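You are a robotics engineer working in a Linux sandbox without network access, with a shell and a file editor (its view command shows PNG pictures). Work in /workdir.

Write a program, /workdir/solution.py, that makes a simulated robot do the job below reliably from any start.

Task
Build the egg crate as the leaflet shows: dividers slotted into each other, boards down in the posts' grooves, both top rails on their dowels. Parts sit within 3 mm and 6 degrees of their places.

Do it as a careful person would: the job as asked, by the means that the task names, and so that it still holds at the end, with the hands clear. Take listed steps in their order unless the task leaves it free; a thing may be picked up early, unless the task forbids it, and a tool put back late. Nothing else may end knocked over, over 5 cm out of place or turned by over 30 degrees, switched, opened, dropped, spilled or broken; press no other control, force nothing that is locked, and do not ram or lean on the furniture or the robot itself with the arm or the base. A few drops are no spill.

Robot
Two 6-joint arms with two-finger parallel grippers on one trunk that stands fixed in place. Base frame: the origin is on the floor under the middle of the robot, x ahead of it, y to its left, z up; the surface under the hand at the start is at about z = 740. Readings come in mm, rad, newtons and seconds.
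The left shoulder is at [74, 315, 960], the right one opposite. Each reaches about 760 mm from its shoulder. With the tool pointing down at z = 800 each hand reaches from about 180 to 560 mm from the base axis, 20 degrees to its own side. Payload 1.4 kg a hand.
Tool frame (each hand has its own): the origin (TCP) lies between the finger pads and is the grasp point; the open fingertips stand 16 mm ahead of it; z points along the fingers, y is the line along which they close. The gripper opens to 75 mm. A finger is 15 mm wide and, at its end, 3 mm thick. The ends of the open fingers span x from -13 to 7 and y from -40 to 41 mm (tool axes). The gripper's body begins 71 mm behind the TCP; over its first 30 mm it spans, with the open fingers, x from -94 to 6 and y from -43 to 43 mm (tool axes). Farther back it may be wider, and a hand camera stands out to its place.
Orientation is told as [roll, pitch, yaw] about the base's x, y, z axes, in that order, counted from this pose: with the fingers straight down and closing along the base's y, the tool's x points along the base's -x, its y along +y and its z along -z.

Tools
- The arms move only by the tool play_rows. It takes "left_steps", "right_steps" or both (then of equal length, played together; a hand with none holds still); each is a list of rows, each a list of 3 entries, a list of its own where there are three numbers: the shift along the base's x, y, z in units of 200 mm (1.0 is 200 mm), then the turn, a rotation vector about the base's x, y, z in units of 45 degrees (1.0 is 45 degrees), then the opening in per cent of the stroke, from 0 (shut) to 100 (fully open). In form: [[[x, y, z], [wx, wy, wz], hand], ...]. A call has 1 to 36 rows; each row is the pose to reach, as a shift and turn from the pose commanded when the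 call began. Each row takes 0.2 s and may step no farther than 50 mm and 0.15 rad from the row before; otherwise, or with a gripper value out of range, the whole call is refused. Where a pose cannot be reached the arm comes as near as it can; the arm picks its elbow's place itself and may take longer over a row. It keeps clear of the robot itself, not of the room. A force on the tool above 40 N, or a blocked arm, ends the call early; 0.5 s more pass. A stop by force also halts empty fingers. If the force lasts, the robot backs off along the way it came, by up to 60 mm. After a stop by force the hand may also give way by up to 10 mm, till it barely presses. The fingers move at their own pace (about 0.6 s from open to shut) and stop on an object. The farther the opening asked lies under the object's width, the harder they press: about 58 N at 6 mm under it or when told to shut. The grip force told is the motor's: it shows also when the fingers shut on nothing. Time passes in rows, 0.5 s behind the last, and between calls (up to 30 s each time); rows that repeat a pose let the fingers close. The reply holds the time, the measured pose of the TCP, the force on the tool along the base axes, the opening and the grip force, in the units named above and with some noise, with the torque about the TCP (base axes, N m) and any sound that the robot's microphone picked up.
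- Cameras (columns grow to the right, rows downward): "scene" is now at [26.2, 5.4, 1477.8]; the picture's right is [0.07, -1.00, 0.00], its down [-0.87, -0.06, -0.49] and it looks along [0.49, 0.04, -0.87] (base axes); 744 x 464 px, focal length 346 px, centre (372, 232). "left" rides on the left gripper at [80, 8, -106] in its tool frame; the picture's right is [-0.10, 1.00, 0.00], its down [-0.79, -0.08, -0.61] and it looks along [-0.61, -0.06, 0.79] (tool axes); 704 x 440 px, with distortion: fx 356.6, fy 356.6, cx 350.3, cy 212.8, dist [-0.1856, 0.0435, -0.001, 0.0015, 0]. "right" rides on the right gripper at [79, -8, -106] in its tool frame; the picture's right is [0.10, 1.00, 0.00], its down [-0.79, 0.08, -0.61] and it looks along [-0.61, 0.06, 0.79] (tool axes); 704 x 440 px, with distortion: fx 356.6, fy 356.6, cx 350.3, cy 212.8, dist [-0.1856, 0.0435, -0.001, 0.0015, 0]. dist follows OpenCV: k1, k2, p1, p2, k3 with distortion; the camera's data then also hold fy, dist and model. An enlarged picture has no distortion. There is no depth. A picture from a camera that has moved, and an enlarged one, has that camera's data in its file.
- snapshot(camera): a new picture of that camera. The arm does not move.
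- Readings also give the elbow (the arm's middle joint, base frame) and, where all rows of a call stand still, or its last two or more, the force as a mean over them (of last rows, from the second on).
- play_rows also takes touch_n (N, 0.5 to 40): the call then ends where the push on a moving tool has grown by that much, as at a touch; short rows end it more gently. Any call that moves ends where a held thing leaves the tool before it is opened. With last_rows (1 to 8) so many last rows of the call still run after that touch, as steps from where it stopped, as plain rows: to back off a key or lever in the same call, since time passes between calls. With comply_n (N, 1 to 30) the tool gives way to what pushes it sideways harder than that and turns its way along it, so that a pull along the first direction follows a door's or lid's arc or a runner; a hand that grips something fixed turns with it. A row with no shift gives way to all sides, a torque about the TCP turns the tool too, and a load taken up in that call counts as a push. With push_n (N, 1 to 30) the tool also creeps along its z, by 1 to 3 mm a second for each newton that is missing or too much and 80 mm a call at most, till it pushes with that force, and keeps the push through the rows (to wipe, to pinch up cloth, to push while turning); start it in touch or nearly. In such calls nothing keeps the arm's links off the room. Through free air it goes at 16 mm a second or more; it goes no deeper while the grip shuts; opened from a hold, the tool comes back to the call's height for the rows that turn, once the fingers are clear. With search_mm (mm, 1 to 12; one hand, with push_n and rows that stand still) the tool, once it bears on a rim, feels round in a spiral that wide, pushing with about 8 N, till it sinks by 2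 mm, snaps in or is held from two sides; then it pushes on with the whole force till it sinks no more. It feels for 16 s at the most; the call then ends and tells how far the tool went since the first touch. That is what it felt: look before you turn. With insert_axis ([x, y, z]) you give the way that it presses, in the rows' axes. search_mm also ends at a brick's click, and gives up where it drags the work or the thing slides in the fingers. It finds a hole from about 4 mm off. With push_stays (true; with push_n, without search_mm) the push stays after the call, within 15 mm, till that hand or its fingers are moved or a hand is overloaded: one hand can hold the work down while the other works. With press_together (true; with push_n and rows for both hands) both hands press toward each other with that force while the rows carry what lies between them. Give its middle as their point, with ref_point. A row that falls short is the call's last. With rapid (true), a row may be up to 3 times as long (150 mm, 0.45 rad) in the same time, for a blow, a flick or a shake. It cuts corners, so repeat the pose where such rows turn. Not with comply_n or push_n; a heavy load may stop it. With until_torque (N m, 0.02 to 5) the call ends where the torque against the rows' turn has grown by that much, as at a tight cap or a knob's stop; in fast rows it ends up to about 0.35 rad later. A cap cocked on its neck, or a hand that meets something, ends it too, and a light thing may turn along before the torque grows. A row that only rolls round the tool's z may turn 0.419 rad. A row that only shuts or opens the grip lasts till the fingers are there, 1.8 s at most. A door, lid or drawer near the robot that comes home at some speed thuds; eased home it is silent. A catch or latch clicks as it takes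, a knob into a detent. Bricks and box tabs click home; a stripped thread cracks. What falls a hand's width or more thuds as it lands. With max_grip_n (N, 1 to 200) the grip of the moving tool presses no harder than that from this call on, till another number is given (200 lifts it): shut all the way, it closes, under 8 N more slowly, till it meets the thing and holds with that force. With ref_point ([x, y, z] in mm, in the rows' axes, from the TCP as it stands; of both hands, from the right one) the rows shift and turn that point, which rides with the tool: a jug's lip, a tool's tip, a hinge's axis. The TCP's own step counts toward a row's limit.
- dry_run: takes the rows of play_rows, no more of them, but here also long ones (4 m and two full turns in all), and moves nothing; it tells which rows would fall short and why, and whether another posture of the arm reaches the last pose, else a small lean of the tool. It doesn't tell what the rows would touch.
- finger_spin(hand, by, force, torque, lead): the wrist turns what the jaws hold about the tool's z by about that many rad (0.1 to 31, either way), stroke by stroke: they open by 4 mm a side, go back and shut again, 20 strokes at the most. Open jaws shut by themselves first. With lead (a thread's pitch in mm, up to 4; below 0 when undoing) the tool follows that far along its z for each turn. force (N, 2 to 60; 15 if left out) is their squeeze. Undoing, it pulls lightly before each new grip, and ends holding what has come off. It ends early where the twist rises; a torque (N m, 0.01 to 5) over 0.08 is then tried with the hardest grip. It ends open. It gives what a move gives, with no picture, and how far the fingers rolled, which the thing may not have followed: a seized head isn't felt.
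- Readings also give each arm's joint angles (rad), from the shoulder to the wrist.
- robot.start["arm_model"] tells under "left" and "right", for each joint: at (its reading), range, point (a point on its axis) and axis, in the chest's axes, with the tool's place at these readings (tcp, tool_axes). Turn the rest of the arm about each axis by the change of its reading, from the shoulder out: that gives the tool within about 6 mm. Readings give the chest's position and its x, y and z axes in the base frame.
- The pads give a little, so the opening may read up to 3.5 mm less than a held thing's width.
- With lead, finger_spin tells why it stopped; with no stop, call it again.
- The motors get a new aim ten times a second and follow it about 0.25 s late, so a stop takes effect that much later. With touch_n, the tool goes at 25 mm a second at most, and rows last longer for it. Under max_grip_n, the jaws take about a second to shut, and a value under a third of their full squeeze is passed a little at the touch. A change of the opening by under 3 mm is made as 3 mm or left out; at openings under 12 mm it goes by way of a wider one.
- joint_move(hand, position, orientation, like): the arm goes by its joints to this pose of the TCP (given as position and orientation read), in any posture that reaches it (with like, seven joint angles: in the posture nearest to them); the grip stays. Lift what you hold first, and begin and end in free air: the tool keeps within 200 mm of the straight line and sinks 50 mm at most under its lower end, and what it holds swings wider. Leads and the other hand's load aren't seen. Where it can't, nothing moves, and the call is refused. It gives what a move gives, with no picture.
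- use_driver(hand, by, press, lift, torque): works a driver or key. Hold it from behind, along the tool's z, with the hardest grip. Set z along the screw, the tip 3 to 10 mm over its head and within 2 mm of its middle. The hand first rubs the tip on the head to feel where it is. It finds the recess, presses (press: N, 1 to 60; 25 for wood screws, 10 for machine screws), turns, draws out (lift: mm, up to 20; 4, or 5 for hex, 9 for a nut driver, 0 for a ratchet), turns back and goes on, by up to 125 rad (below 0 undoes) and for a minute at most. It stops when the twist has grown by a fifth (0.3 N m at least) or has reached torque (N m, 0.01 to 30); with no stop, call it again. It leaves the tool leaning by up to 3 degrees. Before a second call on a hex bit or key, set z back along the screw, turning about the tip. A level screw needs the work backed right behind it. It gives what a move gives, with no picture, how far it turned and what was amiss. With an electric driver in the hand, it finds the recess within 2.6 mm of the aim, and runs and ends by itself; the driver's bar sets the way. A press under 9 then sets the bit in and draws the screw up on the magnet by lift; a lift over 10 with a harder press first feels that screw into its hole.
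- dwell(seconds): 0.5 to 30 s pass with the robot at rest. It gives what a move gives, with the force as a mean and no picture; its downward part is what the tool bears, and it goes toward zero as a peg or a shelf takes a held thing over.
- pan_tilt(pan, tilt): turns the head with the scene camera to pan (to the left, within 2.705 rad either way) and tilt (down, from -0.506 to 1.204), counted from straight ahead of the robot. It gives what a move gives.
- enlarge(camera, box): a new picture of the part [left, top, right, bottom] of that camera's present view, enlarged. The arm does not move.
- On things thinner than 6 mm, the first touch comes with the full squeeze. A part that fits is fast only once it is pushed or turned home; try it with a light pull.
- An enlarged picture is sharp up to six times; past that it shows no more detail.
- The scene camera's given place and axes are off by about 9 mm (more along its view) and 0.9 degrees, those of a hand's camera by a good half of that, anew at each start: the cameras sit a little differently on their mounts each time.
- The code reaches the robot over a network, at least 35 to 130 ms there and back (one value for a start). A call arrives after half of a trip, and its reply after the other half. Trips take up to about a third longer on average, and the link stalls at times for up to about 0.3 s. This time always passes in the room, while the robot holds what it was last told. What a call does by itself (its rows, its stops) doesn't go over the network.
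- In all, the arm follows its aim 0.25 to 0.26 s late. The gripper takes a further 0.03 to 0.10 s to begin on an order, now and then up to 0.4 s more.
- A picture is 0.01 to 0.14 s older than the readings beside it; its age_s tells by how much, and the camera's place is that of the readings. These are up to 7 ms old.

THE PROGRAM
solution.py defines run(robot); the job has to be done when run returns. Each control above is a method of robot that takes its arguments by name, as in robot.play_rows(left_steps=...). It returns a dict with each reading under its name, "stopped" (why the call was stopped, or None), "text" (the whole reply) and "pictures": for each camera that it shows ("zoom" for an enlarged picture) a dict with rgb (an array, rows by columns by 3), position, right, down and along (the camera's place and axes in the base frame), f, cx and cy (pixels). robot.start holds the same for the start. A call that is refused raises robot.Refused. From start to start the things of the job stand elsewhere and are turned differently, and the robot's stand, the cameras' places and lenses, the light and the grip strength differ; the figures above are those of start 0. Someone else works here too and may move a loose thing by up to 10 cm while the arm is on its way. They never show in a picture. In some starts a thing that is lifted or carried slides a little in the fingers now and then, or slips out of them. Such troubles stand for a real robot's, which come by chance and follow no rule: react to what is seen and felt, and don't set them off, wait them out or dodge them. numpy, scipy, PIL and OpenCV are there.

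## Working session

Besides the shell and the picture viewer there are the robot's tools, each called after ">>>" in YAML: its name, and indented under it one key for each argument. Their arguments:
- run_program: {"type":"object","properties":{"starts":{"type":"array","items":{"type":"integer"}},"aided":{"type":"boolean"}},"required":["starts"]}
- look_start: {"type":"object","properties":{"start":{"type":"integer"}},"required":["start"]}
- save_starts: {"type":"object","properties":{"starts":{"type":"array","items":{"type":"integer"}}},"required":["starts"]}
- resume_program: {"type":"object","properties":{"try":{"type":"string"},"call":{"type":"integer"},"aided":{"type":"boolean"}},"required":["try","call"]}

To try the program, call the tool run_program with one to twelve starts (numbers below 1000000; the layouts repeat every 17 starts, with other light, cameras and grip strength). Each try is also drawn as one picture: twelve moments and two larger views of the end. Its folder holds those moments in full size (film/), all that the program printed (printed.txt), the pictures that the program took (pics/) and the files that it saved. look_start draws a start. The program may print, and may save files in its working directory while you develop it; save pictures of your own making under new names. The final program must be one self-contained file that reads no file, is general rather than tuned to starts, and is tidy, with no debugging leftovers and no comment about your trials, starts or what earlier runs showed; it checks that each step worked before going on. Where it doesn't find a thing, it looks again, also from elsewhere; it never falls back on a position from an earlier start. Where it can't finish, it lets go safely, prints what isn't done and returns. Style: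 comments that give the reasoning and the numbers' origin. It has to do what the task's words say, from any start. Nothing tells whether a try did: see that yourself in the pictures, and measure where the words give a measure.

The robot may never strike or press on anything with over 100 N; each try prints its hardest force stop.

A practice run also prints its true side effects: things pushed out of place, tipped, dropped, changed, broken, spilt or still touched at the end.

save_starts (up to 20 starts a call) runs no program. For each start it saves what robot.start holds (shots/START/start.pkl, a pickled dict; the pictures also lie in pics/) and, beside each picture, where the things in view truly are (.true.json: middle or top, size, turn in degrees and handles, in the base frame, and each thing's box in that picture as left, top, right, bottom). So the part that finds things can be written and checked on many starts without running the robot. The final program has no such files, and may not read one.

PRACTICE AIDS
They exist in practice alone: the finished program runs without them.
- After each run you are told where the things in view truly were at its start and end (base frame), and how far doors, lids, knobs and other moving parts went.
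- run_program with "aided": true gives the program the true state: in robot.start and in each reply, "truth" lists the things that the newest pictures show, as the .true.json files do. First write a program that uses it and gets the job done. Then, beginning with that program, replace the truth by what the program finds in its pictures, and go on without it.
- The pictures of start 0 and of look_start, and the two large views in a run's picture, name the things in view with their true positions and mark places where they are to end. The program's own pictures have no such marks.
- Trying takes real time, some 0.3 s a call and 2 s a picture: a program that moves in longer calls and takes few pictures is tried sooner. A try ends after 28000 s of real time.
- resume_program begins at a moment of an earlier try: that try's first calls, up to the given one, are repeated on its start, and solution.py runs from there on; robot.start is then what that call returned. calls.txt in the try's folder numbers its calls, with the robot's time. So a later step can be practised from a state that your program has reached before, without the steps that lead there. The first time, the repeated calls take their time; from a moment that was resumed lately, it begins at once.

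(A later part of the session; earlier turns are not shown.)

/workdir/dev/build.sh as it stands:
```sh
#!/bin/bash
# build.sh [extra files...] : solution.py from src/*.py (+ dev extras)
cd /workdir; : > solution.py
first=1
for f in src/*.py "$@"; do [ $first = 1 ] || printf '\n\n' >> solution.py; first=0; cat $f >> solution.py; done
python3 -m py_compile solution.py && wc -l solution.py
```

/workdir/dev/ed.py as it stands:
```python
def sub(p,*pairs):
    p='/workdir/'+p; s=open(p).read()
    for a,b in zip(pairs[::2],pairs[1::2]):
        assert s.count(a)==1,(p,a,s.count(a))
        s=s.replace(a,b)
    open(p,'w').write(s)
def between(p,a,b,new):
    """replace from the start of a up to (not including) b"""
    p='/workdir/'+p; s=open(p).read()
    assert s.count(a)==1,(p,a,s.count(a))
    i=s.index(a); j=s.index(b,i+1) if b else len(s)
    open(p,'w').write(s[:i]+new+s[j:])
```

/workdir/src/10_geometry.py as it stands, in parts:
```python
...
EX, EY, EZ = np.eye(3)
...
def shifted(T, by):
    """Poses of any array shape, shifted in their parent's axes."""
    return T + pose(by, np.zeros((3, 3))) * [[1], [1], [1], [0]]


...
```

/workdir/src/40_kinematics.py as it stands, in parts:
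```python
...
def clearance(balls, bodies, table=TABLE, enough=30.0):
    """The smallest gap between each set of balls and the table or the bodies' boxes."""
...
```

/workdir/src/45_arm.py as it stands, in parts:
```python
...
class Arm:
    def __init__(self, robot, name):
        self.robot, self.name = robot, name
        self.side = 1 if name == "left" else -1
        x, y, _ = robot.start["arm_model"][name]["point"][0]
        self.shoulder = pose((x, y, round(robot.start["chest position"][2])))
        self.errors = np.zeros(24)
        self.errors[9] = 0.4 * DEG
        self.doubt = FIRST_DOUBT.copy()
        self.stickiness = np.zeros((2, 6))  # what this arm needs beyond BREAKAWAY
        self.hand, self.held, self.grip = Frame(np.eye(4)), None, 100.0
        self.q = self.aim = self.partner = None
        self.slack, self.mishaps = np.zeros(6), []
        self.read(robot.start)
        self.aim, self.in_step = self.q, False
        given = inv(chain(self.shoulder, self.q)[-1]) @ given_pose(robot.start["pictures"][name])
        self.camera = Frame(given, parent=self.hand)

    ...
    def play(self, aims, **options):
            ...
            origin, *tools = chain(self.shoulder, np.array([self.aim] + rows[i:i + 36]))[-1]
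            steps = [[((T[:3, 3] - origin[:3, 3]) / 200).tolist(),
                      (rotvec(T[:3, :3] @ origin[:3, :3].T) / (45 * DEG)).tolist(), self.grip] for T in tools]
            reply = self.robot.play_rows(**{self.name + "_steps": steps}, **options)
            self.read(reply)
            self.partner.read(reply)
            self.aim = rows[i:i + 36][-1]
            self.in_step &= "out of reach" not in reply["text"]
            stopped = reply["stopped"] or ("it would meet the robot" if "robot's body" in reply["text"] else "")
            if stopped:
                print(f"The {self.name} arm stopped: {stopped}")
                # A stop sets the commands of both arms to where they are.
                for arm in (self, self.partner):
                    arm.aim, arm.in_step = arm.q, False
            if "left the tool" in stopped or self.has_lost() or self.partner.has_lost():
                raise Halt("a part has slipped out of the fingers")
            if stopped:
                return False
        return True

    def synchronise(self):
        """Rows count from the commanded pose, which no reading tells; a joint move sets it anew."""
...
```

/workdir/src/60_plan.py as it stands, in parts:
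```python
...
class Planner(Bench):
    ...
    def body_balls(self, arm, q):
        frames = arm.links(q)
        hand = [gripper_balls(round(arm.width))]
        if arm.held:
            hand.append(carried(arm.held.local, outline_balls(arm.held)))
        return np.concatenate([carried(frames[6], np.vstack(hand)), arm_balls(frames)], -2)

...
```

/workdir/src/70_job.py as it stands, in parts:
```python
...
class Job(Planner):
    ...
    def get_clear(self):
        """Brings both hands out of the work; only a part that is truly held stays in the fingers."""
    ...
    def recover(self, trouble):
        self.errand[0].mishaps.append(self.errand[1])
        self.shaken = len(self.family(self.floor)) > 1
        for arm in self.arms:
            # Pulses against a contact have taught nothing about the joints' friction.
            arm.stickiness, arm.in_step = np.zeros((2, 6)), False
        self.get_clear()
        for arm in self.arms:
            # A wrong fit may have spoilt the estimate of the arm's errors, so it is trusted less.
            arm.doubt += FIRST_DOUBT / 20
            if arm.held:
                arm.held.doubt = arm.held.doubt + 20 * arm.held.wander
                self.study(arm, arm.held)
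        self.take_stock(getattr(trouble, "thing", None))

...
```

```bash
cd /workdir && cat > dev/e13.py <<'EOF'
from ed import *
sub('/workdir/src/45_arm.py',
'''            stopped = reply["stopped"] or ("it would meet the robot" if "robot's body" in reply["text"] else "")
''','''            self.balked = "robot's body" in reply["text"]
            stopped = reply["stopped"] or ("it would meet the robot" if self.balked else "")
''',
'''                    arm.aim, arm.in_step = arm.q, False
''','''                    arm.aim, arm.in_step = arm.q, False
            if self.balked:
                self.synchronise()
''',
'''        self.slack, self.mishaps = np.zeros(6), []
''','''        self.slack, self.mishaps, self.balked = np.zeros(6), [], False
''')
sub('/workdir/src/70_job.py',
'''            arm.stickiness, arm.in_step = np.zeros((2, 6)), False
        self.get_clear()
''','''            arm.stickiness, arm.in_step = np.zeros((2, 6)), False
            # The robot keeps its commands 15 to 19 mm off its trunk. Where it balks there, the plan has to give way.
            if arm.balked and clearance(self.body_balls(arm, arm.q), [self.trunk], table=0) < 30:
                self.trunk.local, arm.balked = shifted(self.trunk.local, EX * 4), False
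        self.get_clear()
''')
EOF
cd dev && python3 e13.py && cd .. && awk 'length>120' src/*.py; cat dev/t17.py | head -60
```

```text
Traceback (most recent call last):
  File "/workdir/dev/e13.py", line 2, in <module>
    sub('/workdir/src/45_arm.py',
    ~~~^^^^^^^^^^^^^^^^^^^^^^^^^^
  File "/workdir/dev/ed.py", line 2, in sub
    p='/workdir/'+p; s=open(p).read()
                       ~~~~^^^
FileNotFoundError: [Errno 2] No such file or directory: '/workdir//workdir/src/45_arm.py'
cat: dev/t17.py: No such file or directory
```

```bash
cd /workdir && sed -i "s#'/workdir/src/#'src/#" dev/e13.py && (cd dev && python3 e13.py); awk 'length>120' src/*.py; grep -n "balked" src/*.py; export OMP_NUM_THREADS=1; python3 dev/t17.py 15 2>&1 | tail -5 | cut -c1-400; dev/build.sh dev/hook.py
```

```text
src/45_arm.py:48:        self.slack, self.mishaps, self.balked = np.zeros(6), [], False
src/45_arm.py:131:            self.balked = "robot's body" in reply["text"]
src/45_arm.py:132:            stopped = reply["stopped"] or ("it would meet the robot" if self.balked else "")
src/45_arm.py:138:            if self.balked:
src/70_job.py:565:            if arm.balked and clearance(self.body_balls(arm, arm.q), [self.trunk], table=0) < 30:
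src/70_job.py:566:                self.trunk.local, arm.balked = shifted(self.trunk.local, EX * 4), False
15 fl:l0.0(340,20,0) lo:l0.3 lo:l0.3 cr:r0.3 cr:r0.1 cr:r0.3 po:l0.8 po:l0.8 po:l0.3 po:l0.1 si:l0.4 si:l0.3 en:r0.1 en:r0.8 to:r3.7/14 to:r0.5 left 0 t 15.8
2899 solution.py
```

>>> run_program:
  starts: [86,98,100,117,91,92,93,94,95,96,97,102]

```text
start 86: the program ran to its end; ended at 1484 s after 1376 calls; force stops 0; side effects: none; picture: runs/033_start86/film.png
truly, at the start (base frame, mm): egg crate floor middle [464.0, 64.0, 754.0], turned -176.0 degrees; corner post middle [661.0, 332.0, 790.0], turned -179.0 degrees; corner post middle [662.0, 274.0, 790.0], turned 91.0 degrees; corner post middle [663.0, 216.0, 790.0], turned -179.0 degrees; corner post middle [664.0, 158.0, 790.0], turned 91.0 degrees; long divider middle [340.0, 406.0, 773.0], turned -99.0 degrees; long side board middle [415.0, 394.0, 782.0], turned -99.0 degrees; end board middle [568.0, -164.0, 782.0], turned -100.0 degrees; top rail middle [275.0, -157.0, 747.0], turned -90.0 degrees; long divider middle [378.0, 400.0, 773.0], turned -99.0 degrees; long side board middle [453.0, 388.0, 782.0], turned -99.0 degrees; end board middle [606.0, -170.0, 782.0], turned -100.0 degrees; top rail middle [343.0, -205.0, 747.0], turned -76.0 degrees; cross divider middle [456.0, -143.0, 773.0], turned -100.0 degrees; cross divider middle [494.0, -150.0, 773.0], turned -100.0 degrees; cross divider middle [531.0, -157.0, 773.0], turned -100.0 degrees
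truly, at the end (base frame, mm): egg crate floor middle [427.0, 90.0, 754.0], turned 151.0 degrees; corner post middle [375.0, 210.0, 792.0], turned -120.0 degrees; corner post middle [296.0, 72.0, 792.0], turned -30.0 degrees; corner post middle [557.0, 107.0, 792.0], turned 150.0 degrees; corner post middle [479.0, -31.0, 792.0], turned 61.0 degrees; long divider middle [414.0, 67.0, 783.0], turned 150.0 degrees; long side board middle [387.0, 21.0, 792.0], turned 150.0 degrees; end board middle [335.0, 141.0, 792.0], turned -120.0 degrees; top rail middle [519.0, 38.0, 835.0], turned -120.0 degrees; long divider middle [440.0, 113.0, 783.0], turned 151.0 degrees; long side board middle [466.0, 159.0, 792.0], turned 150.0 degrees; end board middle [518.0, 38.0, 792.0], turned -119.0 degrees; top rail middle [336.0, 141.0, 835.0], turned -120.0 degrees; cross divider middle [382.0, 115.0, 783.0], turned -120.0 degrees; cross divider middle [427.0, 89.0, 783.0], turned -120.0 degrees; cross divider middle [472.0, 64.0, 783.0], turned -119.0 degrees
The crate is built.

start 98: the program ran to its end; ended at 1682 s after 1526 calls; force stops 0; side effects: none; picture: runs/033_start98/film.png
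truly, at the start (base frame, mm): egg crate floor middle [467.0, 25.0, 754.0], turned 94.0 degrees; corner post middle [632.0, 420.0, 790.0], turned 170.0 degrees; corner post middle [622.0, 363.0, 790.0], turned 80.0 degrees; corner post middle [612.0, 306.0, 790.0], turned 170.0 degrees; corner post middle [602.0, 249.0, 790.0], turned 80.0 degrees; long divider middle [313.0, 351.0, 773.0], turned -109.0 degrees; long side board middle [385.0, 327.0, 782.0], turned -109.0 degrees; end board middle [538.0, -217.0, 782.0], turned -83.0 degrees; top rail middle [373.0, -225.0, 747.0], turned -89.0 degrees; long divider middle [349.0, 339.0, 773.0], turned -109.0 degrees; long side board middle [421.0, 315.0, 782.0], turned -109.0 degrees; end board middle [576.0, -212.0, 782.0], turned -83.0 degrees; top rail middle [700.0, -180.0, 747.0], turned 72.0 degrees; cross divider middle [425.0, -231.0, 773.0], turned -83.0 degrees; cross divider middle [463.0, -226.0, 773.0], turned -83.0 degrees; cross divider middle [501.0, -221.0, 773.0], turned -83.0 degrees
truly, at the end (base frame, mm): egg crate floor middle [422.0, 29.0, 754.0], turned 135.0 degrees; corner post middle [552.0, 12.0, 792.0], turned 134.0 degrees; corner post middle [441.0, -101.0, 792.0], turned 45.0 degrees; corner post middle [403.0, 159.0, 792.0], turned -134.0 degrees; corner post middle [292.0, 47.0, 792.0], turned -45.0 degrees; long divider middle [404.0, 11.0, 783.0], turned 135.0 degrees; long side board middle [366.0, -26.0, 792.0], turned 135.0 degrees; end board middle [347.0, 103.0, 792.0], turned -135.0 degrees; top rail middle [347.0, 102.0, 835.0], turned -135.0 degrees; long divider middle [441.0, 47.0, 783.0], turned 135.0 degrees; long side board middle [478.0, 86.0, 792.0],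 turned 135.0 degrees; end board middle [496.0, -44.0, 792.0], turned -135.0 degrees; top rail middle [497.0, -45.0, 835.0], turned 45.0 degrees; cross divider middle [422.0, 29.0, 783.0], turned -135.0 degrees; cross divider middle [386.0, 65.0, 783.0], turned -135.0 degrees; cross divider middle [459.0, -8.0, 783.0], turned -135.0 degrees
The crate is built.

start 100: the program ran to its end; ended at 1461 s after 1323 calls; force stops 0; side effects: none; picture: runs/033_start100/film.png
truly, at the start (base frame, mm): egg crate floor middle [304.0, 22.0, 754.0], turned 0.0 degrees; corner post middle [534.0, 347.0, 790.0], turned -163.0 degrees; corner post middle [551.0, 291.0, 790.0], turned 107.0 degrees; corner post middle [568.0, 236.0, 790.0], turned -163.0 degrees; corner post middle [585.0, 180.0, 790.0], turned 107.0 degrees; long divider middle [263.0, 298.0, 773.0], turned -84.0 degrees; long side board middle [339.0, 306.0, 782.0], turned -84.0 degrees; end board middle [514.0, -250.0, 782.0], turned -114.0 degrees; top rail middle [201.0, -326.0, 747.0], turned 88.0 degrees; long divider middle [301.0, 302.0, 773.0], turned -84.0 degrees; long side board middle [377.0, 309.0, 782.0], turned -84.0 degrees; end board middle [548.0, -265.0, 782.0], turned -114.0 degrees; top rail middle [312.0, -320.0, 747.0], turned 90.0 degrees; cross divider middle [409.0, -204.0, 773.0], turned -114.0 degrees; cross divider middle [444.0, -219.0, 773.0], turned -114.0 degrees; cross divider middle [479.0, -234.0, 773.0], turned -114.0 degrees
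truly, at the end (base frame, mm): egg crate floor middle [342.0, 3.0, 754.0], turned -1.0 degrees; corner post middle [238.0, 84.0, 792.0], turned -91.0 degrees; corner post middle [236.0, -74.0, 792.0], turned -1.0 degrees; corner post middle [449.0, 80.0, 792.0], turned 179.0 degrees; corner post middle [447.0, -78.0, 792.0], turned 89.0 degrees; long divider middle [343.0, -23.0, 783.0], turned -1.0 degrees; long side board middle [341.0, -76.0, 792.0], turned -1.0 degrees; end board middle [237.0, 4.0, 792.0], turned -91.0 degrees; top rail middle [448.0, 1.0, 835.0], turned -91.0 degrees; long divider middle [343.0, 29.0, 783.0], turned -1.0 degrees; long side board middle [343.0, 82.0, 792.0], turned -1.0 degrees; end board middle [447.0, 1.0, 792.0], turned -91.0 degrees; top rail middle [237.0, 4.0, 835.0], turned 89.0 degrees; cross divider middle [343.0, 3.0, 783.0], turned -90.0 degrees; cross divider middle [291.0, 3.0, 783.0], turned -90.0 degrees; cross divider middle [395.0, 2.0, 783.0], turned -90.0 degrees
The right arm stopped: it would meet the robot
Trouble: the right arm met something on its way
The crate is built.

start 117: the program ran to its end; ended at 1356 s after 1355 calls; force stops 0; side effects: none; picture: runs/033_start117/film.png
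truly, at the start (base frame, mm): egg crate floor middle [304.0, 22.0, 754.0], turned 0.0 degrees; corner post middle [534.0, 347.0, 790.0], turned -163.0 degrees; corner post middle [551.0, 291.0, 790.0], turned 107.0 degrees; corner post middle [568.0, 236.0, 790.0], turned -163.0 degrees; corner post middle [585.0, 180.0, 790.0], turned 107.0 degrees; long divider middle [263.0, 298.0, 773.0], turned -84.0 degrees; long side board middle [339.0, 306.0, 782.0], turned -84.0 degrees; end board middle [514.0, -250.0, 782.0], turned -114.0 degrees; top rail middle [201.0, -326.0, 747.0], turned 88.0 degrees; long divider middle [301.0, 302.0, 773.0], turned -84.0 degrees; long side board middle [377.0, 309.0, 782.0], turned -84.0 degrees; end board middle [548.0, -265.0, 782.0], turned -114.0 degrees; top rail middle [312.0, -320.0, 747.0], turned 90.0 degrees; cross divider middle [409.0, -204.0, 773.0], turned -114.0 degrees; cross divider middle [444.0, -219.0, 773.0], turned -114.0 degrees; cross divider middle [479.0, -234.0, 773.0], turned -114.0 degrees
truly, at the end (base frame, mm): egg crate floor middle [342.0, 20.0, 754.0], turned 0.0 degrees; corner post middle [446.0, 99.0, 792.0], turned -178.0 degrees; corner post middle [237.0, 99.0, 792.0], turned -89.0 degrees; corner post middle [447.0, -59.0, 792.0], turned 90.0 degrees; corner post middle [236.0, -60.0, 792.0], turned 0.0 degrees; long divider middle [342.0, -7.0, 783.0], turned 0.0 degrees; long side board middle [341.0, -60.0, 792.0], turned 0.0 degrees; end board middle [237.0, 19.0, 792.0], turned -90.0 degrees; top rail middle [447.0, 19.0, 835.0], turned -90.0 degrees; long divider middle [342.0, 45.0, 783.0], turned 0.0 degrees; long side board middle [341.0, 99.0, 792.0], turned 0.0 degrees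; end board middle [447.0, 19.0, 792.0], turned -90.0 degrees; top rail middle [237.0, 19.0, 835.0], turned 90.0 degrees; cross divider middle [342.0, 19.0, 783.0], turned -90.0 degrees; cross divider middle [290.0, 19.0, 783.0], turned -90.0 degrees; cross divider middle [394.0, 19.0, 783.0], turned -90.0 degrees
The right arm stopped: it would meet the robot
Trouble: the right arm met something on its way
The crate is built.

start 91: the program ran to its end; ended at 1685 s after 1566 calls; force stops 0; side effects: none; picture: runs/033_start91/film.png
truly, at the start (base frame, mm): egg crate floor middle [525.0, 60.0, 754.0], turned -86.0 degrees; corner post middle [554.0, 358.0, 790.0], turned 74.0 degrees; corner post middle [538.0, 302.0, 790.0], turned 164.0 degrees; corner post middle [521.0, 246.0, 790.0], turned 74.0 degrees; long divider middle [309.0, 401.0, 773.0], turned -108.0 degrees; long side board middle [381.0, 378.0, 782.0], turned -108.0 degrees; end board middle [639.0, -190.0, 782.0], turned -73.0 degrees; top rail middle [323.0, 104.0, 747.0], turned 80.0 degrees; long divider middle [345.0, 389.0, 773.0], turned -108.0 degrees; long side board middle [417.0, 366.0, 782.0], turned -108.0 degrees; end board middle [675.0, -179.0, 782.0], turned -73.0 degrees; top rail middle [404.0, -181.0, 747.0], turned -111.0 degrees; cross divider middle [530.0, -224.0, 773.0], turned -73.0 degrees; cross divider middle [566.0, -212.0, 773.0], turned -73.0 degrees; cross divider middle [602.0, -201.0, 773.0], turned -73.0 degrees; short slotted stand middle [363.0, 383.0, 751.0], turned -108.0 degrees
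truly, at the end (base frame, mm): egg crate floor middle [374.0, 8.0, 754.0], turned -90.0 degrees; corner post middle [454.0, -96.0, 792.0], turned 91.0 degrees; corner post middle [296.0, -97.0, 792.0], turned 0.0 degrees; corner post middle [453.0, 114.0, 792.0], turned -180.0 degrees; corner post middle [294.0, 113.0, 792.0], turned -90.0 degrees; long divider middle [349.0, 8.0, 783.0], turned 90.0 degrees; long side board middle [295.0, 8.0, 792.0], turned 90.0 degrees; end board middle [373.0, 113.0, 792.0], turned 0.0 degrees; top rail middle [375.0, -96.0, 835.0], turned 0.0 degrees; long divider middle [401.0, 9.0, 783.0], turned 90.0 degrees; long side board middle [453.0, 9.0, 792.0], turned 90.0 degrees; end board middle [374.0, -97.0, 792.0], turned -179.0 degrees; top rail middle [373.0, 113.0, 835.0], turned -180.0 degrees; cross divider middle [375.0, 8.0, 783.0], turned 0.0 degrees; cross divider middle [374.0, 60.0, 783.0], turned 0.0 degrees; cross divider middle [375.0, -44.0, 783.0], turned 0.0 degrees
The left arm stopped: stopped in row 5 (left hand): the held thing left the tool; the commanded pose is now the measured one
Trouble: a part has slipped out of the fingers
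The crate is built.

start 92: the program ran to its end; ended at 1417 s after 1244 calls; force stops 0; side effects: none; picture: runs/033_start92/film.png
truly, at the start (base frame, mm): egg crate floor middle [373.0, 35.0, 754.0], turned -178.0 degrees; corner post middle [503.0, 356.0, 790.0], turned 64.0 degrees; corner post middle [477.0, 304.0, 790.0], turned 154.0 degrees; corner post middle [452.0, 251.0, 790.0], turned 64.0 degrees; long divider middle [238.0, 274.0, 773.0], turned -61.0 degrees; long side board middle [305.0, 310.0, 782.0], turned -61.0 degrees; end board middle [490.0, -203.0, 782.0], turned -74.0 degrees; top rail middle [200.0, -284.0, 747.0], turned 76.0 degrees; long divider middle [272.0, 292.0, 773.0], turned -61.0 degrees; long side board middle [338.0, 328.0, 782.0], turned -61.0 degrees; end board middle [526.0, -192.0, 782.0], turned -74.0 degrees; top rail middle [291.0, -192.0, 747.0], turned -95.0 degrees; cross divider middle [380.0, -235.0, 773.0], turned -74.0 degrees; cross divider middle [417.0, -224.0, 773.0], turned -74.0 degrees; cross divider middle [453.0, -213.0, 773.0], turned -74.0 degrees; short slotted stand middle [288.0, 301.0, 751.0], turned -61.0 degrees
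truly, at the end (base frame, mm): egg crate floor middle [342.0, 21.0, 754.0], turned -178.0 degrees; corner post middle [449.0, -55.0, 792.0], turned 92.0 degrees; corner post middle [239.0, -61.0, 792.0], turned 0.0 degrees; corner post middle [444.0, 103.0, 792.0], turned -177.0 degrees; corner post middle [234.0, 97.0, 792.0], turned -88.0 degrees; long divider middle [341.0, 47.0, 783.0], turned 2.0 degrees; long side board middle [339.0, 100.0, 792.0], turned 2.0 degrees; end board middle [237.0, 18.0, 792.0], turned 92.0 degrees; top rail middle [237.0, 18.0, 835.0], turned 92.0 degrees; long divider middle [343.0, -5.0, 783.0], turned 2.0 degrees; long side board middle [344.0, -59.0, 792.0], turned 2.0 degrees; end board middle [447.0, 24.0, 792.0], turned 92.0 degrees; top rail middle [447.0, 25.0, 835.0], turned -88.0 degrees; cross divider middle [342.0, 21.0, 783.0], turned 92.0 degrees; cross divider middle [394.0, 22.0, 783.0], turned 92.0 degrees; cross divider middle [290.0, 19.0, 783.0], turned 92.0 degrees
The right arm stopped: it would meet the robot
Trouble: the right arm met something on its way
The right arm stopped: it would meet the robot
The crate is built.

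start 93: the program ran to its end; ended at 1641 s after 1449 calls; force stops 0; side effects: none; picture: runs/033_start93/film.png
truly, at the start (base frame, mm): egg crate floor middle [493.0, 45.0, 754.0], turned 11.0 degrees; corner post middle [541.0, 399.0, 790.0], turned -168.0 degrees; corner post middle [553.0, 342.0, 790.0], turned 102.0 degrees; corner post middle [565.0, 286.0, 790.0], turned -168.0 degrees; corner post middle [578.0, 229.0, 790.0], turned 102.0 degrees; long divider middle [350.0, 370.0, 773.0], turned -91.0 degrees; long side board middle [426.0, 369.0, 782.0], turned -91.0 degrees; end board middle [546.0, -319.0, 782.0], turned -90.0 degrees; top rail middle [354.0, -292.0, 747.0], turned -86.0 degrees; long divider middle [388.0, 369.0, 773.0], turned -91.0 degrees; long side board middle [464.0, 369.0, 782.0], turned -91.0 degrees; end board middle [584.0, -319.0, 782.0], turned -90.0 degrees; top rail middle [540.0, -132.0, 747.0], turned 3.0 degrees; cross divider middle [432.0, -320.0, 773.0], turned -90.0 degrees; cross divider middle [470.0, -320.0, 773.0], turned -90.0 degrees; cross divider middle [508.0, -320.0, 773.0], turned -90.0 degrees
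truly, at the end (base frame, mm): egg crate floor middle [426.0, 1.0, 754.0], turned -45.0 degrees; corner post middle [409.0, 132.0, 792.0], turned -135.0 degrees; corner post middle [295.0, 20.0, 792.0], turned -45.0 degrees; corner post middle [556.0, -18.0, 792.0], turned 134.0 degrees; corner post middle [443.0, -130.0, 792.0], turned 45.0 degrees; long divider middle [408.0, -17.0, 783.0], turned 135.0 degrees; long side board middle [369.0, -54.0, 792.0], turned 134.0 degrees; end board middle [351.0, 76.0, 792.0], turned 45.0 degrees; top rail middle [500.0, -74.0, 835.0], turned -135.0 degrees; long divider middle [445.0, 19.0, 783.0], turned 135.0 degrees; long side board middle [482.0, 57.0, 792.0], turned 134.0 degrees; end board middle [500.0, -75.0, 792.0], turned 45.0 degrees; top rail middle [352.0, 77.0, 835.0], turned 45.0 degrees; cross divider middle [426.0, 1.0, 783.0], turned 44.0 degrees; cross divider middle [390.0, 38.0, 783.0], turned 44.0 degrees; cross divider middle [463.0, -36.0, 783.0], turned 45.0 degrees
The crate is built.

start 94: the program ran to its end; ended at 1510 s after 1463 calls; force stops 0; side effects: none; picture: runs/033_start94/film.png
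truly, at the start (base frame, mm): egg crate floor middle [536.0, 161.0, 754.0], turned -176.0 degrees; corner post middle [525.0, 501.0, 790.0], turned -169.0 degrees; corner post middle [537.0, 445.0, 790.0], turned 101.0 degrees; corner post middle [548.0, 388.0, 790.0], turned -169.0 degrees; corner post middle [559.0, 331.0, 790.0], turned 101.0 degrees; long divider middle [271.0, 418.0, 773.0], turned -111.0 degrees; long side board middle [342.0, 392.0, 782.0], turned -111.0 degrees; end board middle [431.0, -206.0, 782.0], turned -74.0 degrees; top rail middle [336.0, 115.0, 747.0], turned -85.0 degrees; long divider middle [306.0, 405.0, 773.0], turned -111.0 degrees; long side board middle [377.0, 379.0, 782.0], turned -111.0 degrees; end board middle [468.0, -195.0, 782.0], turned -74.0 degrees; top rail middle [458.0, -44.0, 747.0], turned -15.0 degrees; cross divider middle [321.0, -237.0, 773.0], turned -74.0 degrees; cross divider middle [358.0, -227.0, 773.0], turned -74.0 degrees; cross divider middle [394.0, -216.0, 773.0], turned -74.0 degrees
truly, at the end (base frame, mm): egg crate floor middle [374.0, 52.0, 754.0], turned 150.0 degrees; corner post middle [505.0, 67.0, 792.0], turned 150.0 degrees; corner post middle [244.0, 37.0, 792.0], turned -31.0 degrees; corner post middle [324.0, 174.0, 792.0], turned -120.0 degrees; corner post middle [425.0, -69.0, 792.0], turned 60.0 degrees; long divider middle [362.0, 30.0, 783.0], turned 150.0 degrees; long side board middle [334.0, -16.0, 792.0], turned 150.0 degrees; end board middle [465.0, -2.0, 792.0], turned 60.0 degrees; top rail middle [283.0, 105.0, 835.0], turned -121.0 degrees; long divider middle [388.0, 75.0, 783.0], turned 150.0 degrees; long side board middle [414.0, 121.0, 792.0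], turned 150.0 degrees; end board middle [284.0, 106.0, 792.0], turned -120.0 degrees; top rail middle [466.0, -1.0, 835.0], turned 60.0 degrees; cross divider middle [330.0, 78.0, 783.0], turned 60.0 degrees; cross divider middle [374.0, 53.0, 783.0], turned 59.0 degrees; cross divider middle [419.0, 26.0, 783.0], turned 60.0 degrees
The crate is built.

start 95: the program ran to its end; ended at 1743 s after 1539 calls; force stops 0; side effects: none; picture: runs/033_start95/film.png
truly, at the start (base frame, mm): egg crate floor middle [534.0, 45.0, 754.0], turned 96.0 degrees; corner post middle [636.0, 368.0, 790.0], turned 108.0 degrees; corner post middle [654.0, 313.0, 790.0], turned -162.0 degrees; corner post middle [673.0, 258.0, 790.0], turned 108.0 degrees; long divider middle [325.0, 361.0, 773.0], turned -97.0 degrees; long side board middle [401.0, 351.0, 782.0], turned -97.0 degrees; end board middle [561.0, -245.0, 782.0], turned -93.0 degrees; top rail middle [295.0, -166.0, 747.0], turned -97.0 degrees; long divider middle [363.0, 356.0, 773.0], turned -97.0 degrees; long side board middle [439.0, 347.0, 782.0], turned -97.0 degrees; end board middle [599.0, -247.0, 782.0], turned -93.0 degrees; top rail middle [369.0, -175.0, 747.0], turned -88.0 degrees; cross divider middle [447.0, -240.0, 773.0], turned -93.0 degrees; cross divider middle [485.0, -242.0, 773.0], turned -93.0 degrees; cross divider middle [523.0, -243.0, 773.0], turned -93.0 degrees; short slotted stand middle [382.0, 354.0, 751.0], turned -97.0 degrees
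truly, at the end (base frame, mm): egg crate floor middle [419.0, 20.0, 754.0], turned 135.0 degrees; corner post middle [400.0, 149.0, 792.0], turned -134.0 degrees; corner post middle [288.0, 37.0, 792.0], turned -45.0 degrees; corner post middle [548.0, 2.0, 792.0], turned 134.0 degrees; corner post middle [437.0, -110.0, 792.0], turned 45.0 degrees; long divider middle [400.0, 2.0, 783.0], turned 135.0 degrees; long side board middle [362.0, -37.0, 792.0], turned -45.0 degrees; end board middle [344.0, 93.0, 792.0], turned -135.0 degrees; top rail middle [493.0, -55.0, 835.0], turned -135.0 degrees; long divider middle [437.0, 39.0, 783.0], turned 135.0 degrees; long side board middle [474.0, 75.0, 792.0], turned 135.0 degrees; end board middle [492.0, -54.0, 792.0], turned -135.0 degrees; top rail middle [344.0, 93.0, 835.0], turned 45.0 degrees; cross divider middle [418.0, 20.0, 783.0], turned -135.0 degrees; cross divider middle [381.0, 56.0, 783.0], turned -135.0 degrees; cross divider middle [455.0, -17.0, 783.0], turned -135.0 degrees
Trouble: the top rail is not where it was
The left arm stopped: stopped in row 6 (left hand): the held thing left the tool; the commanded pose is now the measured one
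Trouble: a part has slipped out of the fingers
The crate is built.

start 96: the program ran to its end; ended at 1586 s after 1438 calls; force stops 0; side effects: none; picture: runs/033_start96/film.png
truly, at the start (base frame, mm): egg crate floor middle [487.0, -45.0, 754.0], turned 37.0 degrees; corner post middle [522.0, 352.0, 790.0], turned 173.0 degrees; corner post middle [507.0, 237.0, 790.0], turned 173.0 degrees; corner post middle [500.0, 179.0, 790.0], turned 83.0 degrees; long divider middle [309.0, 291.0, 773.0], turned -75.0 degrees; long side board middle [383.0, 311.0, 782.0], turned -75.0 degrees; end board middle [627.0, -305.0, 782.0], turned -71.0 degrees; top rail middle [353.0, -342.0, 747.0], turned 166.0 degrees; long divider middle [346.0, 301.0, 773.0], turned -75.0 degrees; long side board middle [420.0, 321.0, 782.0], turned -75.0 degrees; end board middle [663.0, -293.0, 782.0], turned -71.0 degrees; top rail middle [280.0, -71.0, 747.0], turned -81.0 degrees; cross divider middle [519.0, -342.0, 773.0], turned -71.0 degrees; cross divider middle [555.0, -330.0, 773.0], turned -71.0 degrees; cross divider middle [591.0, -317.0, 773.0], turned -71.0 degrees; short slotted stand middle [364.0, 306.0, 751.0], turned -75.0 degrees
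truly, at the end (base frame, mm): egg crate floor middle [371.0, -14.0, 754.0], turned 88.0 degrees; corner post middle [447.0, -121.0, 792.0], turned 88.0 degrees; corner post middle [288.0, -117.0, 792.0], turned -2.0 degrees; corner post middle [452.0, 88.0, 792.0], turned 178.0 degrees; corner post middle [294.0, 93.0, 792.0], turned -92.0 degrees; long divider middle [345.0, -13.0, 783.0], turned -92.0 degrees; long side board middle [292.0, -12.0, 792.0], turned -92.0 degrees; end board middle [367.0, -119.0, 792.0], turned -2.0 degrees; top rail middle [373.0, 90.0, 835.0], turned 178.0 degrees; long divider middle [397.0, -15.0, 783.0], turned -92.0 degrees; long side board middle [450.0, -17.0, 792.0], turned -92.0 degrees; end board middle [373.0, 90.0, 792.0], turned -2.0 degrees; top rail middle [368.0, -120.0, 835.0], turned 178.0 degrees; cross divider middle [371.0, -13.0, 783.0], turned -2.0 degrees; cross divider middle [369.0, -66.0, 783.0], turned -2.0 degrees; cross divider middle [372.0, 39.0, 783.0], turned -2.0 degrees
The right arm stopped: stopped in row 8 (right hand): the held thing left the tool; the commanded pose is now the measured one
Trouble: a part has slipped out of the fingers
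The crate is built.

start 97: the program ran to its end; ended at 1675 s after 1633 calls; force stops 0; side effects: none; picture: runs/033_start97/film.png
truly, at the start (base frame, mm): egg crate floor middle [512.0, 48.0, 754.0], turned 159.0 degrees; corner post middle [587.0, 444.0, 790.0], turned -151.0 degrees; corner post middle [642.0, 342.0, 790.0], turned -151.0 degrees; corner post middle [670.0, 291.0, 790.0], turned 119.0 degrees; long divider middle [343.0, 296.0, 773.0], turned -57.0 degrees; long side board middle [406.0, 338.0, 782.0], turned -57.0 degrees; end board middle [561.0, -184.0, 782.0], turned -78.0 degrees; top rail middle [289.0, -168.0, 747.0], turned -99.0 degrees; long divider middle [374.0, 317.0, 773.0], turned -57.0 degrees; long side board middle [438.0, 359.0, 782.0], turned -57.0 degrees; end board middle [598.0, -176.0, 782.0], turned -78.0 degrees; top rail middle [373.0, -227.0, 747.0], turned -99.0 degrees; cross divider middle [450.0, -209.0, 773.0], turned -78.0 degrees; cross divider middle [487.0, -201.0, 773.0], turned -78.0 degrees; cross divider middle [524.0, -193.0, 773.0], turned -78.0 degrees; short slotted stand middle [390.0, 328.0, 751.0], turned -57.0 degrees
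truly, at the end (base frame, mm): egg crate floor middle [428.0, 42.0, 754.0], turned 150.0 degrees; corner post middle [376.0, 162.0, 792.0], turned -117.0 degrees; corner post middle [481.0, -79.0, 792.0], turned 60.0 degrees; corner post middle [559.0, 59.0, 792.0], turned 150.0 degrees; corner post middle [297.0, 25.0, 792.0], turned -30.0 degrees; long divider middle [441.0, 64.0, 783.0], turned -29.0 degrees; long side board middle [467.0, 111.0, 792.0], turned -30.0 degrees; end board middle [337.0, 94.0, 792.0], turned -120.0 degrees; top rail middle [336.0, 93.0, 835.0], turned -120.0 degrees; long divider middle [415.0, 19.0, 783.0], turned -29.0 degrees; long side board middle [388.0, -27.0, 792.0], turned -30.0 degrees; end board middle [519.0, -11.0, 792.0], turned 60.0 degrees; top rail middle [520.0, -10.0, 835.0], turned -119.0 degrees; cross divider middle [428.0, 41.0, 783.0], turned 60.0 degrees; cross divider middle [473.0, 16.0, 783.0], turned -120.0 degrees; cross divider middle [382.0, 67.0, 783.0], turned -120.0 degrees
The crate is built.

start 102: the program ran to its end; ended at 1703 s after 1580 calls; force stops 0; side effects: none; picture: runs/033_start102/film.png
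truly, at the start (base frame, mm): egg crate floor middle [575.0, 7.0, 754.0], turned -137.0 degrees; corner post middle [679.0, 398.0, 790.0], turned 162.0 degrees; corner post middle [660.0, 343.0, 790.0], turned 72.0 degrees; corner post middle [642.0, 288.0, 790.0], turned 162.0 degrees; corner post middle [624.0, 233.0, 790.0], turned 72.0 degrees; long divider middle [355.0, 359.0, 773.0], turned -113.0 degrees; long side board middle [425.0, 330.0, 782.0], turned -113.0 degrees; end board middle [550.0, -244.0, 782.0], turned -81.0 degrees; top rail middle [376.0, -256.0, 747.0], turned -87.0 degrees; long divider middle [390.0, 345.0, 773.0], turned -113.0 degrees; long side board middle [460.0, 315.0, 782.0], turned -113.0 degrees; end board middle [587.0, -238.0, 782.0], turned -81.0 degrees; top rail middle [347.0, 20.0, 747.0], turned -68.0 degrees; cross divider middle [437.0, -262.0, 773.0], turned -81.0 degrees; cross divider middle [475.0, -256.0, 773.0], turned -81.0 degrees; cross divider middle [512.0, -250.0, 773.0], turned -81.0 degrees
truly, at the end (base frame, mm): egg crate floor middle [479.0, 20.0, 754.0], turned 137.0 degrees; corner post middle [455.0, 150.0, 792.0], turned -133.0 degrees; corner post middle [503.0, -109.0, 792.0], turned 47.0 degrees; corner post middle [609.0, 7.0, 792.0], turned 138.0 degrees; corner post middle [348.0, 33.0, 792.0], turned -43.0 degrees; long divider middle [462.0, 1.0, 783.0], turned 137.0 degrees; long side board middle [532.0, 79.0, 792.0], turned 137.0 degrees; end board middle [401.0, 92.0, 792.0], turned 48.0 degrees; top rail middle [556.0, -51.0, 835.0], turned -133.0 degrees; long divider middle [497.0, 39.0, 783.0], turned 137.0 degrees; long side board middle [425.0, -38.0, 792.0], turned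 137.0 degrees; end board middle [555.0, -51.0, 792.0], turned -132.0 degrees; top rail middle [401.0, 92.0, 835.0], turned -132.0 degrees; cross divider middle [479.0, 20.0, 783.0], turned 48.0 degrees; cross divider middle [441.0, 55.0, 783.0], turned 48.0 degrees; cross divider middle [517.0, -15.0, 783.0], turned 47.0 degrees
The right arm stopped: stopped in row 9 (right hand): the held thing left the tool; the commanded pose is now the measured one
Trouble: a part has slipped out of the fingers
The left arm stopped: stopped in row 6 (left hand): the held thing left the tool; the commanded pose is now the measured one
Trouble: a part has slipped out of the fingers
The crate is built.
```

```bash
cd /workdir && for s in 91 95 96 102; do echo == $s; grep -n -B7 "left the tool" runs/033_start$s/log.txt | cut -c1-210; grep -n "found \|locate#\|RAISED\|RETREAT\|hand_over" runs/033_start$s/log.txt | cut -c1-170; done
```

```text
== 91
541-1050 1135.1     settle [1.4 0.4 1.1 -0.4 0.1 -0.1] 0 pulses -> 0.47 [1.4 0.4 1.1 -0.4 0.1 -0.1]
542-1052 1135.1     look#195 0.6s 732/0.68 423/0.48 hand[0.3 -0.3 -0.5 0.1 -0.1 0.1] side  138/0.86[-0.2 0.2 0.1 0.2 -0.1 0.0]
543-1053 1137.0     settle [2.1 0.1 0.5 -0.5 0.0 0.1] 1 pulses -> 0.38 [0.8 0.0 -0.4 -0.3 -0.3 0.0]
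544-1054 1138.1    gripped 5.0 w6 d19 cost 0.8 q [-0.2 22.9 27.1 30.8 28.3 -69.3]
545-1058 1141.8    look#196 1.3s 571/0.68 459/0.52 hand[-0.3 0.4 0.3 -0.0 -0.0 -0.0] side  119/0.87[-0.2 0.4 1.6 0.5 1.0 -0.2] short 804/0.54[0.1 -0.0 -0.1]
546-1058 1141.8   watch right
547-1058 1141.8   insert side board [0.0 79.0]
548:1059 1144.9    STOPPED play_rows left joints allow a turn about the tool's z of: [3.491, -0.698] stopped in row 5 (left hand): the held thing left the tool; the commanded pose is now the measured one
549:1059 1144.9   insert RAISED Halt a part has slipped out of the fingers
568:1075 1160.4   locate#1 3s side board score 0.76 [410.2 355.6 781.4] up [0.1 0.1 10.0]
569:1076 1160.4   locate#2 6s side board score 1.63 [411.5 356.0 776.7] up [-0.1 0.1 10.0]
571:1079 1175.3   locate#3 9s side board score 1.97 [406.3 351.7 787.4] up [-0.0 0.2 10.0]
573:1079 1175.3  found side board [406.1 351.5 787.5] up [-0.0 0.2 10.0] on short stand
== 95
416- 725  796.2     settle [0.8 -1.2 0.7 -0.1 0.2 -0.2] 0 pulses -> 0.71 [0.8 -1.2 0.7 -0.1 0.2 -0.2]
417- 727  796.2     look#149 0.7s 666/0.71 627/0.64 hand[0.1 0.1 0.3 -0.0 -0.1 0.1] side  196/0.98[-0.0 -0.0 -0.1 -0.0 0.0 -0.0]
418- 730  801.0     settle [0.8 -1.1 1.0 -0.1 0.2 -0.2] 3 pulses -> 0.68 [-1.4 0.1 0.2 -0.2 0.1 -0.1]
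419- 731  802.2    gripped 5.1 w6 d19 cost 0.4 q [5.0 22.5 26.5 36.1 14.0 -79.6]
420- 735  806.0    look#150 0.7s 634/0.69 627/0.67 hand[0.1 -0.4 -0.2 0.0 0.1 -0.0] side  181/0.98[-0.2 0.8 0.0 0.8 0.2 0.5] short 1025/0.61[0.0 -0.0 -0.0]
421- 735  806.0   watch right
422- 735  806.0   insert side board [0.0 -79.0]
423: 736  809.1    STOPPED play_rows left joints allow a turn about the tool's z of: [3.665, -0.524] stopped in row 6 (left hand): the held thing left the tool; the commanded pose is now the measured one
24:  30   65.8      look RAISED Changed the top rail is not where it was
41:  43   77.7   locate#1 2s top rail score 1.89 [345.2 -266.9 759.9] up [1.4 -0.4 9.9]
42:  44   77.7   locate#2 3s top rail score 3.69 [351.5 -270.0 747.0] up [-0.0 0.0 -10.0]
45:  44   77.7  found top rail [351.4 -270.2 747.0] up [0.0 0.0 10.0] on None
361: 606  677.7    RETREAT
424: 736  809.1   insert RAISED Halt a part has slipped out of the fingers
440: 752  825.7   locate#3 4s side board score 1.00 [370.3 349.4 754.6] up [0.1 9.9 1.5]
441: 753  825.7   locate#4 9s side board score 2.33 [366.2 345.1 763.2] up [0.0 10.0 0.1]
443: 756  842.1   locate#5 8s side board score 2.52 [365.5 344.5 764.7] up [0.0 10.0 -0.0]
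446: 756  842.1  found side board [365.5 344.5 764.5] up [-0.0 -10.0 -0.0] on short stand
474: 783  887.8   hand_over side board
== 96
535-1021 1120.4     settle [1.9 -0.6 -0.1 0.1 0.3 0.0] 0 pulses -> 0.50 [1.9 -0.6 -0.1 0.1 0.3 0.0]
536-1023 1120.4     look#194 1.3s 868/0.75 1025/0.71 hand[0.5 -0.1 -0.2 -0.0 -0.1 -0.1] end b 149/0.93[-0.1 -0.2 0.1 -0.2 0.0 0.0]
537-1025 1123.6     settle [2.4 -0.8 -0.1 0.0 0.2 0.1] 2 pulses -> 0.90 [1.3 -0.7 -0.3 0.1 -0.4 -0.3]
538-1026 1124.8    gripped 5.2 w6 d20 cost 0.8 q [12.3 34.2 11.2 39.6 -36.0 80.9]
539-1030 1128.6    look#195 0.8s 714/0.80 1061/0.77 hand[-0.4 -0.2 0.9 0.1 -0.0 0.1] end b 157/0.97[-1.4 1.0 -0.0 0.6 0.1 -0.3] long  1011/0.66[-0.1 -0.0 0.0]
540-1030 1128.6   watch left
541-1030 1128.6   insert end board [-105.0 0.0]
542:1031 1131.8    STOPPED play_rows right joints allow a turn about the tool's z of: [0.524, -3.665] heard: thud stopped in row 8 (right hand): the held thing left the tool; the commanded pose is now the measu
543:1031 1131.8   insert RAISED Halt a part has slipped out of the fingers
559:1046 1146.7   locate#1 3s end board score 0.63 [491.1 -295.6 780.1] up [0.4 -3.6 9.3]
560:1047 1146.7   locate#2 9s end board score 1.41 [489.2 -292.3 785.4] up [0.1 -3.1 9.5]
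562:1050 1163.4   locate#3 8s end board score 1.69 [486.7 -290.9 788.6] up [-0.1 -3.2 9.5]
564:1050 1163.4  found end board [487.2 -291.2 788.2] up [-0.0 -3.1 9.5] on long stand
== 102
48-  94  137.2    look#20 0.5s 888/0.90 331/0.91 hand[0.2 0.2 0.0 0.0 0.0 -0.1] floor 590/0.96[-0.1 1.3 0.7] @[516.9 16.1 6.5] z777.3
49-  97  140.2    look#21 0.3s 942/0.90 287/0.93 hand[-0.1 -0.5 -0.0 0.0 0.0 -0.0] floor 543/0.97[0.2 0.5 0.6] @[511.7 16.5 -0.8] z777.1
50- 100  143.4    look#22 0.3s 934/0.89 362/0.92 hand[0.6 0.3 -0.1 -0.0 0.1 -0.0] floor 497/0.96[-0.3 1.4 0.6] @[499.5 18.0 -8.2] z777.3
51- 103  146.4    look#23 0.3s 884/0.90 410/0.92 hand[0.4 -0.1 0.1 -0.0 0.0 -0.1] floor 461/0.97[-0.1 0.9 0.5] @[494.5 20.0 -15.8] z777.2
52- 106  149.4    look#24 0.3s 835/0.89 417/0.93 hand[1.0 0.4 -0.2 -0.1 0.0 0.0] floor 440/0.98[-0.7 1.5 0.6] @[483.6 20.5 -22.5] z777.3
53- 109  152.5    look#25 0.3s 752/0.77 412/0.92 hand[0.2 -0.8 0.9 0.2 0.1 -0.2] floor 428/0.79[0.6 0.0 0.1] @[480.6 21.5 -30.6] z777.3
54- 112  155.5    look#26 0.4s 704/0.89 302/0.92 hand[-0.7 1.0 -0.6 -0.2 -0.0 0.3] floor 426/0.97[0.8 2.0 0.4] @[466.8 18.5 -37.3] z777.3
55: 113  158.6    STOPPED play_rows right joints allow a turn about the tool's z of: [0.349, -1.222] stopped in row 9 (right hand): the held thing left the tool; the commanded pose is now the measured one
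--
400- 765  831.7     settle [1.6 0.7 0.8 -0.5 0.0 0.3] 0 pulses -> 0.48 [1.6 0.7 0.8 -0.5 0.0 0.3]
401- 767  831.7     look#150 0.8s 778/0.67 563/0.52 hand[-0.5 0.1 0.3 -0.1 -0.0 -0.1] side  209/0.86[0.3 -0.1 0.1 0.1 -0.0 0.1]
402- 773  839.8     settle [0.8 0.6 1.3 -0.6 -0.0 0.2] 6 pulses -> 0.51 [1.0 0.3 0.2 -0.4 -0.1 -0.1]
403- 774  840.9    gripped 4.9 w6 d19 cost 0.6 q [-3.4 23.3 25.2 32.8 21.8 -71.7]
404- 778  844.6    look#151 1.2s 643/0.68 579/0.62 hand[0.5 -0.3 0.2 0.0 -0.0 0.1] side  148/0.99[-1.9 -0.4 2.6 -0.1 1.2 0.3] short 879/0.52[-0.0 -0.1 0.1]
405- 778  844.6   watch right
406- 778  844.6   insert side board [0.0 -79.0]
407: 779  847.7    STOPPED play_rows left joints allow a turn about the tool's z of: [3.491, -0.698] stopped in row 6 (left hand): the held thing left the tool; the commanded pose is now the measured one
56: 113  158.6   drag RAISED Halt a part has slipped out of the fingers
408: 779  847.7   insert RAISED Halt a part has slipped out of the fingers
424: 795  863.0   locate#1 4s side board score 0.63 [423.5 329.3 778.1] up [-0.2 0.1 10.0]
425: 796  863.0   locate#2 8s side board score 1.69 [422.5 327.5 777.8] up [-0.1 0.1 10.0]
427: 799  878.0   locate#3 8s side board score 1.86 [420.6 326.1 781.8] up [-0.1 0.1 10.0]
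429: 799  878.0  found side board [419.8 325.4 782.8] up [-0.0 0.1 10.0] on short stand
```

```bash
cd /workdir && for s in 100 117 92; do echo == $s; grep -n -B2 -A1 "robot's body" runs/033_start$s/log.txt | cut -c1-210; grep "gripped" runs/033_start$s/log.txt | tail -2;  done; grep -c RETREAT runs/033_*/log.txt; grep -h "fingers" runs/033_*/log.txt | grep -v True | head
```

```text
== 100
632-1230 1322.6   pick top rail
633-1230 1322.6    grip right top rail 
634:1235 1339.2     TEXT right hand out of reach, approached as far as the arm can: row 6 (row 6: the arm would meet the robot's body; short by 4.0 mm and 0.0 rad) right joints allow a turn about the tool's z o
635-1236 1339.2    grip RAISED Halt the right arm met something on its way
1171 1261.6    gripped 23.1 w24 d10 cost 0.0 q [7.2 19.7 50.4 18.7 -1.8 -86.9]
1272 1393.3    gripped 23.8 w24 d10 cost 4.3 q [8.3 14.8 59.8 34.6 -28.8 97.4]
== 117
649-1243 1213.9   pick top rail
650-1243 1213.9    grip right top rail 
651:1248 1228.7     TEXT right hand out of reach, approached as far as the arm can: row 6 (row 6: the arm would meet the robot's body; short by 11.0 mm and 0.0 rad) right joints allow a turn about the tool's z 
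652-1249 1229.4    grip RAISED Halt the right arm met something on its way
1202 1178.3    gripped 23.1 w24 d10 cost 0.0 q [6.8 19.6 50.2 19.0 -2.0 -86.9]
1291 1284.0    gripped 23.5 w24 d10 cost 4.3 q [7.6 14.0 60.3 33.7 -28.8 96.6]
== 92
615-1144 1290.0   pick top rail
616-1144 1290.0    grip right top rail 
617:1148 1298.9     TEXT right hand out of reach, approached as far as the arm can: row 5 (row 5: the arm would meet the robot's body; short by 5.0 mm and 0.0 rad) right joints allow a turn about the tool's z o
618-1149 1299.8    grip RAISED Halt the right arm met something on its way
--
651-1174 1335.1    grip right top rail 
652-1179 1342.8     look#226 1.3s 436/0.77 hand[1.4 1.1 0.7 -0.5 0.3 0.1] top r 94/1.00[-0.1 -0.6 0.1] @[200.4 -281.6 76.2] z789.3
653:1180 1344.3     TEXT right hand out of reach, approached as far as the arm can: row 1 (row 1: the arm would meet the robot's body; short by 3.0 mm and 0.0 rad) right joints allow a turn about the tool's z o
654-1183 1347.8     settle [3.9 4.4 -12.8 -1.4 1.1 0.2] 2 pulses -> 0.46 [-0.7 0.1 -0.5 -1.1 0.5 -0.2]
1094 1239.0    gripped 22.8 w24 d10 cost 0.8 q [-13.1 26.9 46.1 -17.3 -1.7 -2.5]
1190 1353.7    gripped 23.0 w24 d10 cost 1.3 q [29.4 8.3 65.8 12.7 5.4 -50.4]
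runs/033_start100/log.txt:0
runs/033_start102/log.txt:0
runs/033_start117/log.txt:0
runs/033_start86/log.txt:0
runs/033_start91/log.txt:0
runs/033_start92/log.txt:0
runs/033_start93/log.txt:0
runs/033_start94/log.txt:0
runs/033_start95/log.txt:1
runs/033_start96/log.txt:0
runs/033_start97/log.txt:0
runs/033_start98/log.txt:0
 113  158.6   drag RAISED Halt a part has slipped out of the fingers
 779  847.7   insert RAISED Halt a part has slipped out of the fingers
1059 1144.9   insert RAISED Halt a part has slipped out of the fingers
 736  809.1   insert RAISED Halt a part has slipped out of the fingers
1031 1131.8   insert RAISED Halt a part has slipped out of the fingers
```

```bash
cd /workdir && for f in $(grep -l "left the tool" runs/0{1,2,3}*/log.txt | grep -v "026_\|028_"); do n=$(grep -n "left the tool" $f | head -1 | cut -d: -f1); echo "$f: $(sed -n "$((n-1))p" $f | cut -c1-60) | $(sed -n "${n}p" $f | grep -o "heard: [a-z]*\|in row [0-9]*" | tr '\n' ' ') | $(head -$n $f | grep gripped | tail -1 | cut -c1-60)"; done
```

```text
runs/024_start45/log.txt: 1310 1354.2   insert top rail [105.0 0.0] | in row 6  | 1306 1350.4    gripped 22.9 w24 d10 cost 0.5 q [-26.1 56.4 -
runs/027_start57/log.txt:  404  489.1     put_down right  | in row 5  |  400  485.4      gripped 23.2 w24 d11 cost 0.9 q [-13.0 51.2
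runs/027_start58/log.txt:   71  105.8   insert long divider [0.0 -26.0] | in row 6  |   67  101.9    gripped 3.0 w4 d22 cost 0.3 q [-16.7 7.3 54.5
runs/030_start99/log.txt: 1013 1083.8     put_down right  | in row 5  | 1009 1080.2      gripped 23.0 w24 d11 cost 0.9 q [-10.8 37.8
runs/033_start102/log.txt:  112  155.5    look#26 0.4s 704/0.89 302/0.92 hand[-0.7 1.0  | in row 9  |   79  122.5   gripped 13.4 w14 d8 cost 0.3 q [24.3 59.5 -27.
runs/033_start91/log.txt: 1058 1141.8   insert side board [0.0 79.0] | in row 5  | 1054 1138.1    gripped 5.0 w6 d19 cost 0.8 q [-0.2 22.9 27.1
runs/033_start95/log.txt:  735  806.0   insert side board [0.0 -79.0] | in row 6  |  731  802.2    gripped 5.1 w6 d19 cost 0.4 q [5.0 22.5 26.5 
runs/033_start96/log.txt: 1030 1128.6   insert end board [-105.0 0.0] | heard: thud in row 8  | 1026 1124.8    gripped 5.2 w6 d20 cost 0.8 q [12.3 34.2 11.2
```

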